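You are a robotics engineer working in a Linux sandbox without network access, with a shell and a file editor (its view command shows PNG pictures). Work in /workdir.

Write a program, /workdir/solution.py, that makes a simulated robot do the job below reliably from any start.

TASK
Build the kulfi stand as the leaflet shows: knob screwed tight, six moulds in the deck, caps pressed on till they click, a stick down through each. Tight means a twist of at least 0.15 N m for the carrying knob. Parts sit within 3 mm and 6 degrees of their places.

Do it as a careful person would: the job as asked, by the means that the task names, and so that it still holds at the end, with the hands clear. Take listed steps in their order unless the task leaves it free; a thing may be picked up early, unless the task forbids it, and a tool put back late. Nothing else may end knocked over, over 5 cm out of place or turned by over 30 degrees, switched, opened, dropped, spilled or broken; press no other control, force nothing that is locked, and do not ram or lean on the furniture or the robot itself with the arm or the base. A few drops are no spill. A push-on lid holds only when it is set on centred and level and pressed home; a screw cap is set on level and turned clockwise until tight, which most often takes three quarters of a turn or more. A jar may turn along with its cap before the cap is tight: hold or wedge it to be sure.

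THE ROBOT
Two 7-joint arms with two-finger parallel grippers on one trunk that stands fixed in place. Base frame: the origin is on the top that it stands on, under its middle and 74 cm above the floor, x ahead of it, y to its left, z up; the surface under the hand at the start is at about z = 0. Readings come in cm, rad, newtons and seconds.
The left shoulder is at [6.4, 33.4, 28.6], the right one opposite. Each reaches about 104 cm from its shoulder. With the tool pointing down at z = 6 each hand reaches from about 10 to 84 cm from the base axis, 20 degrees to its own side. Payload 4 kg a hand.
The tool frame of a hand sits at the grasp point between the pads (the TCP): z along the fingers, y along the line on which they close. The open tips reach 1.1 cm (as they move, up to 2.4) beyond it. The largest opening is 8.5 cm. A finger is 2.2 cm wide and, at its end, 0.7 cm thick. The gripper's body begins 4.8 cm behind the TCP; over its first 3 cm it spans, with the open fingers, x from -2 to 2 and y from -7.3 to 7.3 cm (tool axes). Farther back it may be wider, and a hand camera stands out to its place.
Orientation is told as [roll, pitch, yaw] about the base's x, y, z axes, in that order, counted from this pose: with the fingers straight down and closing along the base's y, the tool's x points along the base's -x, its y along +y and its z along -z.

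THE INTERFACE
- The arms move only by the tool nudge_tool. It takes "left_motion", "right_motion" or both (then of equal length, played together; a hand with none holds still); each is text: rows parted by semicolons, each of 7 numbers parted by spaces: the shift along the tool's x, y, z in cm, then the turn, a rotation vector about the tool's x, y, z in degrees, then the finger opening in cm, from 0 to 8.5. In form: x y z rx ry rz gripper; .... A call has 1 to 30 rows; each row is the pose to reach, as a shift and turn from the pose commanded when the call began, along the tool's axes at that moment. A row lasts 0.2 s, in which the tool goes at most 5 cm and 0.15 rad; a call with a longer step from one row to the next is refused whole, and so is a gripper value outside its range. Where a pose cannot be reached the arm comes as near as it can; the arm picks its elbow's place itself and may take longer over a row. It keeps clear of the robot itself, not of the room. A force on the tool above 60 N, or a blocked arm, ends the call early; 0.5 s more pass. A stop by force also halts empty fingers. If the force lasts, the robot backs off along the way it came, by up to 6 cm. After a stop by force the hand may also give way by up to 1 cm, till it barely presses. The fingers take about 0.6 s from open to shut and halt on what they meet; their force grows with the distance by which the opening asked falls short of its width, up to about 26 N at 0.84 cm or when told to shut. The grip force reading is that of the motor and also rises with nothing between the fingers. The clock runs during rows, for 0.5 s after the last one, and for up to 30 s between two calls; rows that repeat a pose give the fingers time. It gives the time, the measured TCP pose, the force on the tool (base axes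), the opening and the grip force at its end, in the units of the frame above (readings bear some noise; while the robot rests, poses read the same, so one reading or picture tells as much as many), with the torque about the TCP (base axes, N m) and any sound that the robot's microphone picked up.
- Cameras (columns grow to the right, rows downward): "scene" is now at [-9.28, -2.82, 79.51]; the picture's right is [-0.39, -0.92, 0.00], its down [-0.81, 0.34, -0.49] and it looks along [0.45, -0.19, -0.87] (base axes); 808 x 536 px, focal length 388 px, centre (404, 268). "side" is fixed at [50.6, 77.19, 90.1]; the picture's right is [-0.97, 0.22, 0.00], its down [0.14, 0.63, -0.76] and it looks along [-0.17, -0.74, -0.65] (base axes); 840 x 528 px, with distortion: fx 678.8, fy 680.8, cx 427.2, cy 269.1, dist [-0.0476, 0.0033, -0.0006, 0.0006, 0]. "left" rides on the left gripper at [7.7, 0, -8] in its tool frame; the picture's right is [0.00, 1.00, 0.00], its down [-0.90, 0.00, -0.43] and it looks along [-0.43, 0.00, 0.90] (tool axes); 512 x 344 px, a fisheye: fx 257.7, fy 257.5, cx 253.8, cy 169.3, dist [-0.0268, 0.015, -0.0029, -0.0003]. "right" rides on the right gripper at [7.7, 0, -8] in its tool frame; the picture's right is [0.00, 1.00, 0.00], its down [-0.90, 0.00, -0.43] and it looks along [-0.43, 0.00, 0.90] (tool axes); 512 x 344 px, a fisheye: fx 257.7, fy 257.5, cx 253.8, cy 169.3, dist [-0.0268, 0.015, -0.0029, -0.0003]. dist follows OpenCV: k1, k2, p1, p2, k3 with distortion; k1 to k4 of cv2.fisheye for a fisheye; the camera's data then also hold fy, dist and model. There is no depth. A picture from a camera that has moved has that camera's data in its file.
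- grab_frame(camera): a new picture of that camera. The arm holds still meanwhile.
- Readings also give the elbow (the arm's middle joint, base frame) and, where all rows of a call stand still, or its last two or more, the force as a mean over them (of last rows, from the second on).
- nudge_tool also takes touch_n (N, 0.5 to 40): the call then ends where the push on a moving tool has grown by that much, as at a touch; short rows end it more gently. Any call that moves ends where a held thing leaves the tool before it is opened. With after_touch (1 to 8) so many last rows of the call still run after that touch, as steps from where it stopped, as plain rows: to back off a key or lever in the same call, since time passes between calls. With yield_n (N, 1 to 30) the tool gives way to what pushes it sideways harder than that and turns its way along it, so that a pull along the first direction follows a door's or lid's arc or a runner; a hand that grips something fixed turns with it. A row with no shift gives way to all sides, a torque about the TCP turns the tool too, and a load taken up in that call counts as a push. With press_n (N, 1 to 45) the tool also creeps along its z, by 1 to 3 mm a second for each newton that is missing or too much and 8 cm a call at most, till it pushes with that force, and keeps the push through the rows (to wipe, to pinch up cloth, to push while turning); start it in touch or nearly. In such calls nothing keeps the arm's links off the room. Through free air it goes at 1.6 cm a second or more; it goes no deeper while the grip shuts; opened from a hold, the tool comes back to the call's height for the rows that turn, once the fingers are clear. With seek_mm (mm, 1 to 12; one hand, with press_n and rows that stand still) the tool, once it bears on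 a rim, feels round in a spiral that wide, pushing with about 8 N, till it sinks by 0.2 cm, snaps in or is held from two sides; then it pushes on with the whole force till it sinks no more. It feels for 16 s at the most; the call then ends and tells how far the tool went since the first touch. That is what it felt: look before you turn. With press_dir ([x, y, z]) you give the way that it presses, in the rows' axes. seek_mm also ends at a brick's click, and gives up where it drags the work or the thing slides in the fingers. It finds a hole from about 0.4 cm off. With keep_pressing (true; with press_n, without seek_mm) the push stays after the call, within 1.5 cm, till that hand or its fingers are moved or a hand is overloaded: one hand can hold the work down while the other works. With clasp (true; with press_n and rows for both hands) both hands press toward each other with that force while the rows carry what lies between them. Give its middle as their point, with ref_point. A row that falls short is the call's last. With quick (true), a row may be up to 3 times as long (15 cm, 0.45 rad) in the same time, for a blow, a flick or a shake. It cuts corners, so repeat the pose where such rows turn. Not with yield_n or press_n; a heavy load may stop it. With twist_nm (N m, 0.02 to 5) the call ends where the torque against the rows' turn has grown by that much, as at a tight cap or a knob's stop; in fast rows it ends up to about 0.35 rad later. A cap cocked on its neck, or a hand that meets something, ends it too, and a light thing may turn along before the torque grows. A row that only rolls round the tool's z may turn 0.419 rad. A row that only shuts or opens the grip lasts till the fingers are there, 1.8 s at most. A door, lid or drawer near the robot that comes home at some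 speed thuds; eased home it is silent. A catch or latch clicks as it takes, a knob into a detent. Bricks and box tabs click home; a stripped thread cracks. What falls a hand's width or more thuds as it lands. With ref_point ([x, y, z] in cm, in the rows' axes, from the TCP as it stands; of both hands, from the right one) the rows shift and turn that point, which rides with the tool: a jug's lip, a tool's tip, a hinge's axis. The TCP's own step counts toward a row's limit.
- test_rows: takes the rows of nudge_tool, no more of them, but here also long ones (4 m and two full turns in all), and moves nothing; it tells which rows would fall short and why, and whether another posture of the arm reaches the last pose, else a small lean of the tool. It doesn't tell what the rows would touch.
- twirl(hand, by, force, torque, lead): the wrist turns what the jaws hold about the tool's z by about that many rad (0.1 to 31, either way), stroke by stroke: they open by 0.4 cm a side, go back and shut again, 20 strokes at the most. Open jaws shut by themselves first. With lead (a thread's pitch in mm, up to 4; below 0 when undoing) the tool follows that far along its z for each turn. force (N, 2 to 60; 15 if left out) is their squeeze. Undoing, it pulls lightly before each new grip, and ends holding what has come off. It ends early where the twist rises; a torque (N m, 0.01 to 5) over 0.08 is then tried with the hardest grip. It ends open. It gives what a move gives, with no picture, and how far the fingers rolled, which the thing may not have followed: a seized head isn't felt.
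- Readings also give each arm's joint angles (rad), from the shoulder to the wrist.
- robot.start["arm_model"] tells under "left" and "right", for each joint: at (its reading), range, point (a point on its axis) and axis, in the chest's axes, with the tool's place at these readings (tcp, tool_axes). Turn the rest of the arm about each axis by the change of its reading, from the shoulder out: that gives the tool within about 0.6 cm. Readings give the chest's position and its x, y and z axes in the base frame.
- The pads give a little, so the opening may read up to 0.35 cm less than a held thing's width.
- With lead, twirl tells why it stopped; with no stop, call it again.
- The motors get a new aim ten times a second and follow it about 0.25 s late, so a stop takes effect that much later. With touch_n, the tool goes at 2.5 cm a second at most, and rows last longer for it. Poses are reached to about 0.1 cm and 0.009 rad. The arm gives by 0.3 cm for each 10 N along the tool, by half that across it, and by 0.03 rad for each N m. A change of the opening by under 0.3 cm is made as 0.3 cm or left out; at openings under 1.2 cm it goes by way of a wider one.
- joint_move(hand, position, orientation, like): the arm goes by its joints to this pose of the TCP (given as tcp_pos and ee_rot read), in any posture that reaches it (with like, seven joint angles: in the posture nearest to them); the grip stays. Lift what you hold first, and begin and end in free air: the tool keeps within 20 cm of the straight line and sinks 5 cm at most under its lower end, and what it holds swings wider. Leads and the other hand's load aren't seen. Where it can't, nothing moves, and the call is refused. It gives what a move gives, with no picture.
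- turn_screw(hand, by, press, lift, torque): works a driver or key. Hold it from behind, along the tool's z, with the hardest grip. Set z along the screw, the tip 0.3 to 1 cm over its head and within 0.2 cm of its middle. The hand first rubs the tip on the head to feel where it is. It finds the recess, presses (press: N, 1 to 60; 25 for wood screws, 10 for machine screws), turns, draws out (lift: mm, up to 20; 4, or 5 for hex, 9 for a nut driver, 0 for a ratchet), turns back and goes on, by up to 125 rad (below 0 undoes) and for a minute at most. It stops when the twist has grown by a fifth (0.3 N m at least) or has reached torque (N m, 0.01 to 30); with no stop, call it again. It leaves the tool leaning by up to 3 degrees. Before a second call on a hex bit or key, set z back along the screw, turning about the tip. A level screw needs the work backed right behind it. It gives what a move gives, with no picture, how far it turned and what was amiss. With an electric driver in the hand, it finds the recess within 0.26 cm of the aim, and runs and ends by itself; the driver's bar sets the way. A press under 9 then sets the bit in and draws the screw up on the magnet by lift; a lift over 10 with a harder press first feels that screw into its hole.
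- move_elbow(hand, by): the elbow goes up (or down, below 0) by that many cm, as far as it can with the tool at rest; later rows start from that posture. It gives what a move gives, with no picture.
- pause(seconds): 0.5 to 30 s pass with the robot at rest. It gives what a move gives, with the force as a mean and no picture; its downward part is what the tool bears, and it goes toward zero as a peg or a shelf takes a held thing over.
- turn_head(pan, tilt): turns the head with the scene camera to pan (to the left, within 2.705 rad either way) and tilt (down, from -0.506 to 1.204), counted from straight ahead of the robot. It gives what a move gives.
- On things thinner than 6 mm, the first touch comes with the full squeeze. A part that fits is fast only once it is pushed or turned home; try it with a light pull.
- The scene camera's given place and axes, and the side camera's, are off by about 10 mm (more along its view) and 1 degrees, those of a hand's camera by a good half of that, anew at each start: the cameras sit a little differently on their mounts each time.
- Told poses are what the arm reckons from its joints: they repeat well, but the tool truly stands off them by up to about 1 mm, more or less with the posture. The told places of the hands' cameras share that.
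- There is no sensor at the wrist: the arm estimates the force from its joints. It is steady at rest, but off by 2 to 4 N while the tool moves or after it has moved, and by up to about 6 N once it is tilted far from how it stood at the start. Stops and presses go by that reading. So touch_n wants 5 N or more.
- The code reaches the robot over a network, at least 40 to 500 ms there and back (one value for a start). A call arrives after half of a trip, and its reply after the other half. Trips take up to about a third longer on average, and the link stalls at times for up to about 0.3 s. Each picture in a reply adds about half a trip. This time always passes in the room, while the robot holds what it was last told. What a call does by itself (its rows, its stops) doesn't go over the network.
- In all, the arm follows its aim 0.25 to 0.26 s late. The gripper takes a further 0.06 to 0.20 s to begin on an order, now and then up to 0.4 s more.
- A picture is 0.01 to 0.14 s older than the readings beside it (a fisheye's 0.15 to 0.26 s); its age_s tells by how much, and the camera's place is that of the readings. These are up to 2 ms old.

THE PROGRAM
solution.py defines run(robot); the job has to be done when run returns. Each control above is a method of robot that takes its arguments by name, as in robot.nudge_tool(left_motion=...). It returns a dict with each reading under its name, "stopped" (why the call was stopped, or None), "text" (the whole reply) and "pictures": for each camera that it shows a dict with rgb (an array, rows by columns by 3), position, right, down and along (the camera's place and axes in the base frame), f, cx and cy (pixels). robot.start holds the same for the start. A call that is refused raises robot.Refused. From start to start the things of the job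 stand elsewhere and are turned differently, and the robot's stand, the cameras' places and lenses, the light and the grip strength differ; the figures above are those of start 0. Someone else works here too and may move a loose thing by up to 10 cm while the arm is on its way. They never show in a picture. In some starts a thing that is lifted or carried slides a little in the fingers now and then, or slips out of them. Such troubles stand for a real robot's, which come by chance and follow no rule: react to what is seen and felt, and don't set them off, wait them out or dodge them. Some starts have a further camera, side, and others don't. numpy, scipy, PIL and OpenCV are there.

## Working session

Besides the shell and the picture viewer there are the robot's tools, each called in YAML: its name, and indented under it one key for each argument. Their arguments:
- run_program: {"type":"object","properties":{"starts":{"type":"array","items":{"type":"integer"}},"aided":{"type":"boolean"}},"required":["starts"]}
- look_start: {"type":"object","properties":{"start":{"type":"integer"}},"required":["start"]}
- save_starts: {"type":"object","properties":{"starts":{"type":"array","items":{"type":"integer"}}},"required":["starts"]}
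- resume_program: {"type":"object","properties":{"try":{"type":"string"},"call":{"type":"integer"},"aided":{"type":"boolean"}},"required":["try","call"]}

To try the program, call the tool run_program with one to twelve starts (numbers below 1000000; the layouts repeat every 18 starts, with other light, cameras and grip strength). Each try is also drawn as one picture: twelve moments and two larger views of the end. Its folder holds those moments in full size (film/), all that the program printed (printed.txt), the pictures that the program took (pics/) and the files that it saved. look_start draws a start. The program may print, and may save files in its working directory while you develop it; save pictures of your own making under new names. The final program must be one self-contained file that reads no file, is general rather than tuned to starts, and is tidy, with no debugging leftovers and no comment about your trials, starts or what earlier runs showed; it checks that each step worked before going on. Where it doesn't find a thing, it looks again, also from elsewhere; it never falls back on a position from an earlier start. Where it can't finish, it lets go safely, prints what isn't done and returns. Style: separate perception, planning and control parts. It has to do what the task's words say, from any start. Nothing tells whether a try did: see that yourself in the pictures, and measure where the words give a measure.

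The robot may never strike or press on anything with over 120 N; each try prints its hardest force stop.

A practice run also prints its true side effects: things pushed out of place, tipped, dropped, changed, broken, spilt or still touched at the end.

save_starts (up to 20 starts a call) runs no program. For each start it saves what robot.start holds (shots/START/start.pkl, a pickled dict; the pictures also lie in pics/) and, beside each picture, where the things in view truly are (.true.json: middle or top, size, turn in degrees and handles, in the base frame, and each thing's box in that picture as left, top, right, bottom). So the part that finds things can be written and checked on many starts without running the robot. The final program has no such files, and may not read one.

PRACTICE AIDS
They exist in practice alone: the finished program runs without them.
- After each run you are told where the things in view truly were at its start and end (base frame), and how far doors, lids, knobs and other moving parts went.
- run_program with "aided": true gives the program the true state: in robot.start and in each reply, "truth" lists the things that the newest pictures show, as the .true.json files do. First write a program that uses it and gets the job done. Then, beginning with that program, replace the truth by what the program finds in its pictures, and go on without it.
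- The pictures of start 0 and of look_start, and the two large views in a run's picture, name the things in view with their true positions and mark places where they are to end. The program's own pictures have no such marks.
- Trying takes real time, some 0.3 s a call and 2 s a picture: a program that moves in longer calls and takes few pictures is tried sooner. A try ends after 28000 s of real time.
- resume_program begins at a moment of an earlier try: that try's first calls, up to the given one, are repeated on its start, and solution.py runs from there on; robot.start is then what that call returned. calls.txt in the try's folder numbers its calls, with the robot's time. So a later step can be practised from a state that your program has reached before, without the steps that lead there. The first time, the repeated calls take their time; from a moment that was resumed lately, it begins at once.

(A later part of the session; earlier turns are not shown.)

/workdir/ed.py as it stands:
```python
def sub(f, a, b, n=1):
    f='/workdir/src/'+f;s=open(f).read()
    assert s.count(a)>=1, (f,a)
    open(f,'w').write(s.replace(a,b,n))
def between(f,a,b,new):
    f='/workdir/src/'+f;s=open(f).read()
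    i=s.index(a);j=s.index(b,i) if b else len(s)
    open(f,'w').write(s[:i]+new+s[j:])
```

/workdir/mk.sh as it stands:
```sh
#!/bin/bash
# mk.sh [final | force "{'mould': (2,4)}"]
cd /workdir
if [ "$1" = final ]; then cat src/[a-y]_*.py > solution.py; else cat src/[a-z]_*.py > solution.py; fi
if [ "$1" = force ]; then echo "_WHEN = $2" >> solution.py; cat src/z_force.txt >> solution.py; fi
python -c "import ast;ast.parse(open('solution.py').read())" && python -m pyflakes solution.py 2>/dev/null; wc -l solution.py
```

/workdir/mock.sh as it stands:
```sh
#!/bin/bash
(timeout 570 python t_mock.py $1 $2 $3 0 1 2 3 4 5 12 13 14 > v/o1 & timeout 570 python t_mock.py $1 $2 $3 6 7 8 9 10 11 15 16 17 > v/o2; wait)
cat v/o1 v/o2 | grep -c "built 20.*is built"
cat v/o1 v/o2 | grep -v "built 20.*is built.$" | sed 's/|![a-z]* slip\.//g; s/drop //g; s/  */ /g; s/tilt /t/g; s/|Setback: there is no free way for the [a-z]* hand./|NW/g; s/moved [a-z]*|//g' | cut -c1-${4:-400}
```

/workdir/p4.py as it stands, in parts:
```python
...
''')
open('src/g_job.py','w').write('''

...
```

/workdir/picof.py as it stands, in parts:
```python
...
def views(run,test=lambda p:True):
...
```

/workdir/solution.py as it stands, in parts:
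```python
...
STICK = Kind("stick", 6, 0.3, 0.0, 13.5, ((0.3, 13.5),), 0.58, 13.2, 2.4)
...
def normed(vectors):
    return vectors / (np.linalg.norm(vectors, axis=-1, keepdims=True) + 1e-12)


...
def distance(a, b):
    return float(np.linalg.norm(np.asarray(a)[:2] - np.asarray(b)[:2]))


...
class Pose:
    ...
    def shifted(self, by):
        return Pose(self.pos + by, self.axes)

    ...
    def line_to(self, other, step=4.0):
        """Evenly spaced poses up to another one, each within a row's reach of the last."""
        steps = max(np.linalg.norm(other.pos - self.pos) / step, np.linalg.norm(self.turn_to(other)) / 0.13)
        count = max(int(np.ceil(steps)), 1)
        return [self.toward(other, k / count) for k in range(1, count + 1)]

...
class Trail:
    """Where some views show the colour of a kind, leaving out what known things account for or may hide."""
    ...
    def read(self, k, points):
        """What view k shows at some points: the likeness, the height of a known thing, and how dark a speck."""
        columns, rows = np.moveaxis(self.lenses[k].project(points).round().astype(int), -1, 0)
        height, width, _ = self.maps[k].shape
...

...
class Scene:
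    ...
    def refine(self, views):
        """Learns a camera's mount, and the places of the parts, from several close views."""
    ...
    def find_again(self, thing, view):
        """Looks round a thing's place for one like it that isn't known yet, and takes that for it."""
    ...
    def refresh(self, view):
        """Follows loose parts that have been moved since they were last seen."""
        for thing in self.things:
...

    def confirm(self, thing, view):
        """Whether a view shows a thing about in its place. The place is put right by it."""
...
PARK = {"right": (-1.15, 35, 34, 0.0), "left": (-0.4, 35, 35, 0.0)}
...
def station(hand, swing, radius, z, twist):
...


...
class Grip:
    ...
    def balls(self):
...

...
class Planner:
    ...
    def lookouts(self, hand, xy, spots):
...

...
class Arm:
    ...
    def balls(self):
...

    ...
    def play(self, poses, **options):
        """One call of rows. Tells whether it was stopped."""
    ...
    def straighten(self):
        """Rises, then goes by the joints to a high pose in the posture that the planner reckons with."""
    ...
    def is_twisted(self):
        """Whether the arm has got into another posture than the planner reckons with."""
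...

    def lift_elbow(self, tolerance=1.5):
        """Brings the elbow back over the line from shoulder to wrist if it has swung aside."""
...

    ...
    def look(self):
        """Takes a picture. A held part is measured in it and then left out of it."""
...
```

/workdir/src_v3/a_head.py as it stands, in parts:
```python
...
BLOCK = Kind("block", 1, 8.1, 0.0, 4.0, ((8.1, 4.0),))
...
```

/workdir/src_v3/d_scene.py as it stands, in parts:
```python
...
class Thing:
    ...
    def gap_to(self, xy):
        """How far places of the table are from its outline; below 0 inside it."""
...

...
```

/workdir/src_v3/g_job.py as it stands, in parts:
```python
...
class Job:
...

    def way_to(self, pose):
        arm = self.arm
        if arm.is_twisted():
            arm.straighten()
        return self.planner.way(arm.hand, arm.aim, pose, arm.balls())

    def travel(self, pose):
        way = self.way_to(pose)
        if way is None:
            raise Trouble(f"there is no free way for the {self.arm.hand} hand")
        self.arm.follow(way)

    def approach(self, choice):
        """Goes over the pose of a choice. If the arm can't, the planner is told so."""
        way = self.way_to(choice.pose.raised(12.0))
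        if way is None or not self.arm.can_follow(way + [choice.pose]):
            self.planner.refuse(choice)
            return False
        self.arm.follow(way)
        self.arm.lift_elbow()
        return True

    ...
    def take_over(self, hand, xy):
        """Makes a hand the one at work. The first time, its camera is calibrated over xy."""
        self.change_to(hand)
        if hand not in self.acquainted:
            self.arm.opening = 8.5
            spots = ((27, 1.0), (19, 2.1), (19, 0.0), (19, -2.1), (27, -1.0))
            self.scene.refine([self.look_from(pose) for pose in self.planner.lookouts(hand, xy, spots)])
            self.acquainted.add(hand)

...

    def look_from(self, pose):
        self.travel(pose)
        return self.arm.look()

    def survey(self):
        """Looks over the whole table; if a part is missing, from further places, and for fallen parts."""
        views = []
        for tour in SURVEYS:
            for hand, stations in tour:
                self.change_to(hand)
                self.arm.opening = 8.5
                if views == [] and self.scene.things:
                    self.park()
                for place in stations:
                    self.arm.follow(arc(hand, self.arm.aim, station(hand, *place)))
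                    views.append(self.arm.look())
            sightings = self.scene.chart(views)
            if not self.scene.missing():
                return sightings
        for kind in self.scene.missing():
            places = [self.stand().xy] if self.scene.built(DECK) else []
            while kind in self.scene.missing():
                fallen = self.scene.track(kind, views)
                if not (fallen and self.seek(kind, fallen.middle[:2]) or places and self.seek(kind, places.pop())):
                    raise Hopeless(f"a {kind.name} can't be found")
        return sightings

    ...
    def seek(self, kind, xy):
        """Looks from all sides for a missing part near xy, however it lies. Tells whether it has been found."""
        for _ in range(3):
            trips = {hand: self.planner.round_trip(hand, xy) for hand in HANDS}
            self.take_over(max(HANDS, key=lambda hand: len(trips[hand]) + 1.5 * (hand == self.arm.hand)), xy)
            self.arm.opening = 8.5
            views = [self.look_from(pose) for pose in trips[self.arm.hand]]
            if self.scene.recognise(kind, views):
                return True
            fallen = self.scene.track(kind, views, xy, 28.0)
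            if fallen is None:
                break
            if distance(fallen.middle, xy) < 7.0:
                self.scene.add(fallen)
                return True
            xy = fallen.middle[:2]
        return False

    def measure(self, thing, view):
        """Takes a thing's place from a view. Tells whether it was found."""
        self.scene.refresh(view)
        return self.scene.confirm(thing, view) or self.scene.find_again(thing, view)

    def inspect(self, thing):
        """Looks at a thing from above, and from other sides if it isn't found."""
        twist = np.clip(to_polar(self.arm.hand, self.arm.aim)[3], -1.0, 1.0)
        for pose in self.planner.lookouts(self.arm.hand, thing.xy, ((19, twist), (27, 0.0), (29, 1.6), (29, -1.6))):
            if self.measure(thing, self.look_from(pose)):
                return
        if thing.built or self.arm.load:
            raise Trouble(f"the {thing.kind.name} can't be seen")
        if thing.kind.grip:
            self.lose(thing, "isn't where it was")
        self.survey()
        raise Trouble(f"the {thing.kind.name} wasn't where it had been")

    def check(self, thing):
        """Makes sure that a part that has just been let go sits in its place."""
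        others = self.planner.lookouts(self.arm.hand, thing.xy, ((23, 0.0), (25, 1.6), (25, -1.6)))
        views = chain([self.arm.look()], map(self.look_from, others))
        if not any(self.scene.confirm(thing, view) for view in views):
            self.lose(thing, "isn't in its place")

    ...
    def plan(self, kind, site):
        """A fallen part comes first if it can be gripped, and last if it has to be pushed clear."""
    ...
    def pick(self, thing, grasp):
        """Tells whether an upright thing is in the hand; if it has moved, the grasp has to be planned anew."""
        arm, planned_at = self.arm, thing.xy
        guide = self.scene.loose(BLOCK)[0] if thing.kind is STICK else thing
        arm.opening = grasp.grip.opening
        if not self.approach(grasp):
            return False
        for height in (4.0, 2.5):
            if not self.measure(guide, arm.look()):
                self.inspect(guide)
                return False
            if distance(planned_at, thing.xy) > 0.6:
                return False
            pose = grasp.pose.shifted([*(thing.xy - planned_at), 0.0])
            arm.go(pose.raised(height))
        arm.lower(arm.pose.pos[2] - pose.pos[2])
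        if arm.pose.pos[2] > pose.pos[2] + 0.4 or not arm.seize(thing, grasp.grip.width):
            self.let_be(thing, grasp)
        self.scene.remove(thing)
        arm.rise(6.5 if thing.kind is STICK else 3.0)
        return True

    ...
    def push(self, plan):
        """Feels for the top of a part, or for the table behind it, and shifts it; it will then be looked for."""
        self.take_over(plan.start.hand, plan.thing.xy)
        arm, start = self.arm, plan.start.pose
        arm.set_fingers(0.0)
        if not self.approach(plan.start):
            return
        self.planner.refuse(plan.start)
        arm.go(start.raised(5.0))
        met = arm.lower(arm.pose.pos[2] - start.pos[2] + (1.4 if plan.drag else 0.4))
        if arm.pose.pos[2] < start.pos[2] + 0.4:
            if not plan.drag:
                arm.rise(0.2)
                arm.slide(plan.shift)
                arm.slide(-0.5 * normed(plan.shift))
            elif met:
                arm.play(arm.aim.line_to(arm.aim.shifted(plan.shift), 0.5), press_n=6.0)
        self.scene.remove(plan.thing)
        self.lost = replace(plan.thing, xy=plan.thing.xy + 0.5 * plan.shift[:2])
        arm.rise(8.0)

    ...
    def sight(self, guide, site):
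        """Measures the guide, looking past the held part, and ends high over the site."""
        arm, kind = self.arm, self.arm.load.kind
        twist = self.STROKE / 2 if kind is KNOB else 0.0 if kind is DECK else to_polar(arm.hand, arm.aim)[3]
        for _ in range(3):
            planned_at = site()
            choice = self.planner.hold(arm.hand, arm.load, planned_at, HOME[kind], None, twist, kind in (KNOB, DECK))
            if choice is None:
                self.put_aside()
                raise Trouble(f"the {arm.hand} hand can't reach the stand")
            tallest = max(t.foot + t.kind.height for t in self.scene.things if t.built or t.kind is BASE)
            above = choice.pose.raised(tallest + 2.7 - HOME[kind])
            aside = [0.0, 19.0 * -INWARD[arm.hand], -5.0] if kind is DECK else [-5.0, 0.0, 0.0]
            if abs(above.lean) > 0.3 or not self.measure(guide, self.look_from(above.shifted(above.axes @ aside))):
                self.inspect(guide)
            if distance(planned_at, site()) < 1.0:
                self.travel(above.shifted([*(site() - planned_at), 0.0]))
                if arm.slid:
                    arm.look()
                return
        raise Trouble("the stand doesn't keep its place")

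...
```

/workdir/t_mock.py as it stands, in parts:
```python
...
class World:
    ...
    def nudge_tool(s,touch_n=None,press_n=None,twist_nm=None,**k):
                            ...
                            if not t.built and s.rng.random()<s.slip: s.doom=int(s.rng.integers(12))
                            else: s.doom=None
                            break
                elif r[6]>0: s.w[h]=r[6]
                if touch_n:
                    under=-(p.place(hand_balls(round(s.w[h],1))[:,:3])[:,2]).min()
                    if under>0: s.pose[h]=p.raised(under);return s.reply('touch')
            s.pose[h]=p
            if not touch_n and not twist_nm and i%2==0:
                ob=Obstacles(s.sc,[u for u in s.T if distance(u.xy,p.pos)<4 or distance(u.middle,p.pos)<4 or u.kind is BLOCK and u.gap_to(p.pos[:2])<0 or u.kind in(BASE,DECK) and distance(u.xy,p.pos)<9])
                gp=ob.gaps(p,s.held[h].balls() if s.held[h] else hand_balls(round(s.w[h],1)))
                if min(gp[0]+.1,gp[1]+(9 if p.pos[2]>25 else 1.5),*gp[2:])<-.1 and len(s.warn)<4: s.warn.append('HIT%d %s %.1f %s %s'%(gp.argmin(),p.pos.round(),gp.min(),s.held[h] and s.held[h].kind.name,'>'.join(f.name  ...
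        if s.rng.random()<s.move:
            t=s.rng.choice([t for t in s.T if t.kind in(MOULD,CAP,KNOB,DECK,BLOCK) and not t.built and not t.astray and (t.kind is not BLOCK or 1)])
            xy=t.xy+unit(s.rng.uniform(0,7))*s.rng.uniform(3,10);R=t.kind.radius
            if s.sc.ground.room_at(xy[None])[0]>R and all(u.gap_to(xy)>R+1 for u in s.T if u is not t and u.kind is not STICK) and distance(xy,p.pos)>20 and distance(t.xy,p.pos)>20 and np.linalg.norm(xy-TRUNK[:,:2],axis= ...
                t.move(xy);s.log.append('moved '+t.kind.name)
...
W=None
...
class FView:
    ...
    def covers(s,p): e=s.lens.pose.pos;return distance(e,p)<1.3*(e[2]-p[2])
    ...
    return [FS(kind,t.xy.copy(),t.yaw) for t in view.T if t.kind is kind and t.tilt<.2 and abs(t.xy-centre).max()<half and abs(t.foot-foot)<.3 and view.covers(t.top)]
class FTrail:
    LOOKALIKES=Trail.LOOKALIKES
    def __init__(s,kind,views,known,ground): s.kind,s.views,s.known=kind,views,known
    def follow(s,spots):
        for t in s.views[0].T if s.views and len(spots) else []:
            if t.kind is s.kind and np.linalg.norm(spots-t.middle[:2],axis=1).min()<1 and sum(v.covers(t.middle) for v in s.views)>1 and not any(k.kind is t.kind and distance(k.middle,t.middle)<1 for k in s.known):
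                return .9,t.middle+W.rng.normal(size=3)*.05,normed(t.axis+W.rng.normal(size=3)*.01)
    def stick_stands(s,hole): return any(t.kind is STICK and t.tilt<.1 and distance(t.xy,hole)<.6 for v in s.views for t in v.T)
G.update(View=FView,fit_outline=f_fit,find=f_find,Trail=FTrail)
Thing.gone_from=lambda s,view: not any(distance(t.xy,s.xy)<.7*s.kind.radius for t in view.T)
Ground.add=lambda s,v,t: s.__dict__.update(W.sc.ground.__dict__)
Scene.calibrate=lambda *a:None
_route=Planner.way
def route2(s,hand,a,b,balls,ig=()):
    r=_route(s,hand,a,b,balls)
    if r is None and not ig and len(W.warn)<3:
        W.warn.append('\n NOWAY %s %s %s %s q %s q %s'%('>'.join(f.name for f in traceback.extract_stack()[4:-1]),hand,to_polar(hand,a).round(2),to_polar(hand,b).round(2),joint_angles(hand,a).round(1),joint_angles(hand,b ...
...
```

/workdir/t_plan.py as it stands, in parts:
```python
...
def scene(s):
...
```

```bash
cd /workdir; sed -n '/^def _exp/,$p' solution.py > v/exp1.txt
python - <<'E'
from ed import *
between('g_job.py','    def way_to(self, pose):','    def travel(','''    def way_to(self, pose):
        """The poses that lead to a pose, or None. A twisted or cornered arm first comes out into the open."""
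        arm = self.arm

        def way(goal):
            return self.planner.way(arm.hand, arm.aim, goal, arm.balls())

        if not arm.is_twisted():
            poses = way(pose)
            if poses or way(station(arm.hand, *PARK[arm.hand])):
                return poses
        arm.straighten()
        return way(pose)

''')
sub('g_job.py','''is told so."""
        way = self.way_to(choice''','''is told so."""
        self.arm.lift_elbow()
        way = self.way_to(choice''')
sub('g_job.py','''            self.scene.refine([self.look_from(pose) for pose in self.planner.lookouts(hand, xy, spots)])''','''            self.scene.refine(list(self.views_from(self.planner.lookouts(hand, xy, spots))))''')
between('g_job.py','    def look_from(self, pose):','    def survey(','''    def views_from(self, poses):
        """Takes pictures, one by one, from those of some poses to which there is a free way."""
        for way in filter(None, map(self.way_to, poses)):
            self.arm.follow(way)
            yield self.arm.look()

''')
sub('g_job.py','views = [self.look_from(pose) for pose in trips[self.arm.hand]]','views = list(self.views_from(trips[self.arm.hand]))')
between('g_job.py','    def measure(self, thing, view):','    def inspect(','''    def measure(self, thing, views):
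        """Takes a thing's place from the first of some views that shows it. Tells whether one has."""
        for view in views:
            self.scene.refresh(view)
            if self.scene.confirm(thing, view) or self.scene.find_again(thing, view):
                return True
        return False

''')
sub('g_job.py','''        for pose in self.planner.lookouts(self.arm.hand, thing.xy, ((19, twist), (27, 0.0), (29, 1.6), (29, -1.6))):
            if self.measure(thing, self.look_from(pose)):
                return
''','''        poses = self.planner.lookouts(self.arm.hand, thing.xy, ((19, twist), (27, 0.0), (29, 1.6), (29, -1.6)))
        if self.measure(thing, self.views_from(poses)):
            return
''')
sub('g_job.py','map(self.look_from, others))','self.views_from(others))')
sub('g_job.py','if not self.measure(guide, arm.look()):','if not self.measure(guide, [arm.look()]):')
sub('g_job.py','self.measure(guide, self.look_from(above.shifted(above.axes @ aside))):','self.measure(guide, self.views_from([above.shifted(above.axes @ aside)])):')
sub('g_job.py','''                arm.play(arm.aim.line_to(arm.aim.shifted(plan.shift), 0.5), press_n=6.0)''','''                arm.play([arm.aim] * 4 + arm.aim.line_to(arm.aim.shifted(plan.shift), 0.45), press_n=10.0)''')
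s=open('t_mock.py').read()
i=s.index('class FTrail:');j=s.index("G.update(View")
s=s[:i]+'''class FTrail:
    LOOKALIKES=Trail.LOOKALIKES
    def __init__(s,kind,views,known,ground): s.kind,s.views,s.known=kind,views,known
    def strays(s): return [t for t in (s.views[0].T if s.views else []) if t.kind is s.kind and sum(v.covers(t.middle) for v in s.views)>1 and not any(k.kind is t.kind and distance(k.middle,t.middle)<1 for k in s.known)]
    def shows(s,points):
        o=np.zeros(len(points),bool)
        for t in s.strays(): o|=np.linalg.norm(points-t.middle,axis=1)<1
        return o
    def follow(s,cloud):
        for t in s.strays() if len(cloud) else []:
            if np.linalg.norm(cloud-t.middle,axis=1).min()<1:
                s.t=t
                return .9,t.middle+W.rng.normal(size=3)*.05,normed(t.axis+W.rng.normal(size=3)*.01)
    def settle(s,middle,on_end): return .9,s.t.middle,s.t.axis
    def stick_stands(s,hole): return any(t.kind is STICK and t.tilt<.1 and distance(t.xy,hole)<.6 for v in s.views for t in v.T)
'''+s[j:]
open('t_mock.py','w').write(s)
E
grep -n look_from src/*.py; ./mk.sh; cat lib.py | head -20; time ./mock.sh 0 0 1
```

```text
2308 solution.py
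import glob as _g
exec("".join(open(f).read() for f in sorted(_g.glob("/workdir/src/[a-y]_*.py"))))
from ds import *
np.set_printoptions(precision=2,suppress=True,linewidth=200)
CAM=Pose(np.array([7.7,0,-8.]),np.array([[0,1,0],[-.904,0,-.4275],[-.4275,0,.904]]).T)
def mk(f,eye,opening=8.5):
    d=pic(f);L=Lens(d,eye);R=L.told.axes@CAM.axes.T;tool=Pose(L.told.pos-R@CAM.pos,R);return View(d,eye,tool,opening)
18
0 built 20 calls 382 8s The kulfi stand is built. HIT7 [ 47. -49. 14.] -2.4 stick fetch>pick>seize>set_fingers HIT7 [ 47. -49. 15.] -1.8 stick fetch>pick>rise HIT7 [ 51. -49. 14.] -2.4 stick fetch>pick>seize>set_fingers HIT7 [ 51. -49. 15.] -1.8 stick fetch>pick>rise
1 built 20 calls 364 7s The kulfi stand is built. HIT17 [ 39. -39. 14.] -2.4 stick fetch>pick>seize>set_fingers HIT17 [ 39. -39. 15.] -1.8 stick fetch>pick>rise HIT11 [ 43. -38. 14.] -2.4 stick fetch>pick>seize>set_fingers HIT11 [ 43. -38. 15.] -1.8 stick fetch>pick>rise
2 built 20 calls 375 7s The kulfi stand is built. HIT17 [ 46. -17. 14.] -2.4 stick fetch>pick>seize>set_fingers HIT17 [ 46. -17. 15.] -1.8 stick fetch>pick>rise HIT18 [ 42. -18. 14.] -2.4 stick fetch>pick>seize>set_fingers HIT18 [ 42. -18. 15.] -1.8 stick fetch>pick>rise
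3 built 20 calls 354 7s The kulfi stand is built. HIT17 [ 49. -34. 14.] -2.4 stick fetch>pick>seize>set_fingers HIT17 [ 49. -34. 15.] -1.8 stick fetch>pick>rise HIT24 [ 45. -33. 14.] -2.4 stick fetch>pick>seize>set_fingers HIT24 [ 45. -33. 15.] -1.8 stick fetch>pick>rise
4 built 20 calls 378 7s The kulfi stand is built. HIT21 [ 47. -45. 14.] -2.4 stick fetch>pick>seize>set_fingers HIT21 [ 47. -45. 15.] -1.8 stick fetch>pick>rise HIT17 [ 43. -46. 14.] -2.4 stick fetch>pick>seize>set_fingers HIT17 [ 43. -46. 15.] -1.8 stick fetch>pick>rise
5 built 20 calls 370 6s The kulfi stand is built. HIT19 [ 43. -58. 14.] -2.4 stick fetch>pick>seize>set_fingers HIT19 [ 43. -58. 15.] -1.8 stick fetch>pick>rise HIT15 [ 47. -58. 14.] -2.4 stick fetch>pick>seize>set_fingers HIT15 [ 47. -58. 15.] -1.8 stick fetch>pick>rise
12 built 20 calls 361 5s The kulfi stand is built. HIT13 [ 49. -57. 14.] -2.4 stick fetch>pick>seize>set_fingers HIT13 [ 49. -57. 15.] -1.8 stick fetch>pick>rise HIT10 [ 45. -57. 14.] -2.4 stick fetch>pick>seize>set_fingers HIT10 [ 45. -57. 15.] -1.8 stick fetch>pick>rise
13 built 20 calls 356 5s The kulfi stand is built. HIT14 [ 47. -59. 14.] -2.4 stick fetch>pick>seize>set_fingers HIT14 [ 47. -59. 15.] -1.8 stick fetch>pick>rise HIT7 [ 51. -59. 14.] -2.4 stick fetch>pick>seize>set_fingers HIT7 [ 51. -59. 15.] -1.8 stick fetch>pick>rise
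14 built 20 calls 386 8s The kulfi stand is built. HIT20 [ 42. -41. 14.] -2.4 stick fetch>pick>seize>set_fingers HIT20 [ 42. -41. 15.] -1.8 stick fetch>pick>rise HIT15 [ 38. -40. 14.] -2.4 stick fetch>pick>seize>set_fingers HIT15 [ 38. -40. 15.] -1.8 stick fetch>pick>rise
6 built 20 calls 388 9s The kulfi stand is built. HIT15 [ 40. -27. 14.] -2.4 stick fetch>pick>seize>set_fingers HIT15 [ 40. -27. 15.] -1.8 stick fetch>pick>rise HIT7 [ 36. -27. 14.] -2.4 stick fetch>pick>seize>set_fingers HIT7 [ 36. -27. 15.] -1.8 stick fetch>pick>rise
7 built 20 calls 350 5s The kulfi stand is built. HIT18 [ 42. -49. 14.] -2.4 stick fetch>pick>seize>set_fingers HIT18 [ 42. -49. 15.] -1.8 stick fetch>pick>rise HIT11 [ 46. -48. 14.] -2.4 stick fetch>pick>seize>set_fingers HIT11 [ 46. -48. 15.] -1.8 stick fetch>pick>rise
8 built 20 calls 360 7s The kulfi stand is built. HIT14 [ 43. -49. 14.] -2.4 stick fetch>pick>seize>set_fingers HIT14 [ 43. -49. 15.] -1.8 stick fetch>pick>rise HIT7 [ 47. -49. 14.] -2.4 stick fetch>pick>seize>set_fingers HIT7 [ 47. -49. 15.] -1.8 stick fetch>pick>rise
9 built 20 calls 389 13s The kulfi stand is built. HIT11 [ 39. -32. 14.] -2.4 stick fetch>pick>seize>set_fingers HIT11 [ 39. -32. 15.] -1.8 stick fetch>pick>rise HIT7 [ 35. -32. 14.] -2.4 stick fetch>pick>seize>set_fingers HIT7 [ 35. -32. 15.] -1.8 stick fetch>pick>rise
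10 built 20 calls 365 6s The kulfi stand is built. HIT16 [ 47. -71. 14.] -2.4 stick fetch>pick>seize>set_fingers HIT16 [ 47. -71. 15.] -1.8 stick fetch>pick>rise HIT15 [ 43. -71. 14.] -2.4 stick fetch>pick>seize>set_fingers HIT15 [ 43. -71. 15.] -1.8 stick fetch>pick>rise
11 built 20 calls 400 8s The kulfi stand is built. HIT18 [ 44. -37. 14.] -2.4 stick fetch>pick>seize>set_fingers HIT18 [ 44. -37. 15.] -1.8 stick fetch>pick>rise HIT16 [ 48. -36. 14.] -2.4 stick fetch>pick>seize>set_fingers HIT16 [ 48. -36. 15.] -1.8 stick fetch>pick>rise
15 built 20 calls 372 8s The kulfi stand is built. HIT11 [ 41. -40. 14.] -2.4 stick fetch>pick>seize>set_fingers HIT11 [ 41. -40. 15.] -1.8 stick fetch>pick>rise HIT11 [ 45. -41. 14.] -2.4 stick fetch>pick>seize>set_fingers HIT11 [ 45. -41. 15.] -1.8 stick fetch>pick>rise
16 built 20 calls 366 7s The kulfi stand is built. HIT12 [ 43. -36. 14.] -2.4 stick fetch>pick>seize>set_fingers HIT12 [ 43. -36. 15.] -1.8 stick fetch>pick>rise HIT7 [ 47. -35. 14.] -2.4 stick fetch>pick>seize>set_fingers HIT7 [ 47. -35. 15.] -1.8 stick fetch>pick>rise
17 built 20 calls 386 7s The kulfi stand is built. HIT18 [ 43. -16. 14.] -2.4 stick fetch>pick>seize>set_fingers HIT18 [ 43. -16. 15.] -1.8 stick fetch>pick>rise HIT22 [ 47. -16. 14.] -2.4 stick fetch>pick>seize>set_fingers HIT22 [ 47. -16. 15.] -1.8 stick fetch>pick>rise
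real	1m12.111s
user	2m2.995s
sys	0m0.240s
```

```bash
cd /workdir; python - <<'E'
s=open('t_mock.py').read()
s=s.replace("if not touch_n and not twist_nm and i%2==0:","if not touch_n and not twist_nm and i%2==0 and not(s.held[h] and s.held[h].kind is STICK and any(u.kind is BLOCK and u.gap_to(p.pos[:2])<0 for u in s.T) and p.pos[2]<19):")
open('t_mock.py','w').write(s)
E
time ./mock.sh 0.1 0.02 1 500
```

```text
14
1 built 19 calls 577 34s knob [ 10.6 -44.3 1.4] t0.0|cap [ 26.7 -52.8 0.5] t0.0|cap [ 20.6 -23.6 0.5] t0.0|stick [ 28.9 -29.3 0.3] t1.6|Stopped: no hand can get at a stick. Not fitted: 1 x stick. HIT6 [ 23. -26. 3.] -0.1 None fetch>push HIT6 [ 23. -26. 3.] -0.1 None fetch>push HIT6 [ 23. -26. 3.] -0.1 None fetch>push HIT25 [ 23. -27. 3.] -0.4 None fetch>push
5 built 19 calls 643 34s !mould isn't where it was.|cap [ 21.7 -55.5 1.5] t3.1|!cap isn't where it was.|cap [ 32.7 -11.3 1.5] t3.1|stick [ 51.5 -37.6 0.3] t1.6|Stopped: no hand can get at a stick. Not fitted: 1 x stick. HIT1 [ 52. -32. 2.] -1.4 None fetch>push HIT1 [ 52. -32. 2.] -1.4 None fetch>push HIT1 [ 52. -31. 2.] -1.4 None fetch>push HIT1 [ 52. -27. 2.] -1.6 None fetch>push
12 built 19 calls 389 13s stick [ 46.3 -42.6 0.3] t1.6|Stopped: no hand can get at a stick. Not fitted: 1 x stick. HIT35 [ 43. -48. 2.] -0.4 None fetch>push HIT35 [ 43. -48. 2.] -0.4 None fetch>push HIT34 [ 43. -48. 2.] -0.4 None fetch>push HIT33 [ 42. -49. 2.] -0.3 None fetch>push
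16 built 19 calls 702 69s stick [ 41.1 -24.3 0.3] t1.6|Stopped: the same step fails again and again. Not fitted: 1 x stick.
real	3m2.188s
user	5m12.492s
sys	0m1.201s
```

```bash
cd /workdir; ./mk.sh; cat lg.sh
```

```text
2308 solution.py
#!/bin/bash
# lg.sh dir from to [width]
awk -v a=$2 -v b=$3 '/^[0-9]+ /{n=$1} n>=a && n<=b' runs/$1/log.txt | sed 's/stopped in row \([0-9]*\) ([a-z]* hand): the force on the tool changed by as much as was asked; the commanded/touch r\1/; s/>travel>follow//; s/fit_//; s/\.0,/,/g; s/\.0\]/]/g; s/, /,/g; s/seen_in //; s/{.touch_n.: /{t/; s/work>//; s/_work2>//; s/_pick2>//; s/>_play2//g; s/ Mz -*0.0[0-9]//; s/ q3 -*0\.[01]//; s/fetch>//; s/ e[0-9][0-9] / /' | grep -v "PIC\|every row" | { if [ -z "$ALL" ]; then sed 's/ ALL .*//'; else cat; fi; } | uniq | cut -c1-${4:-200}
```

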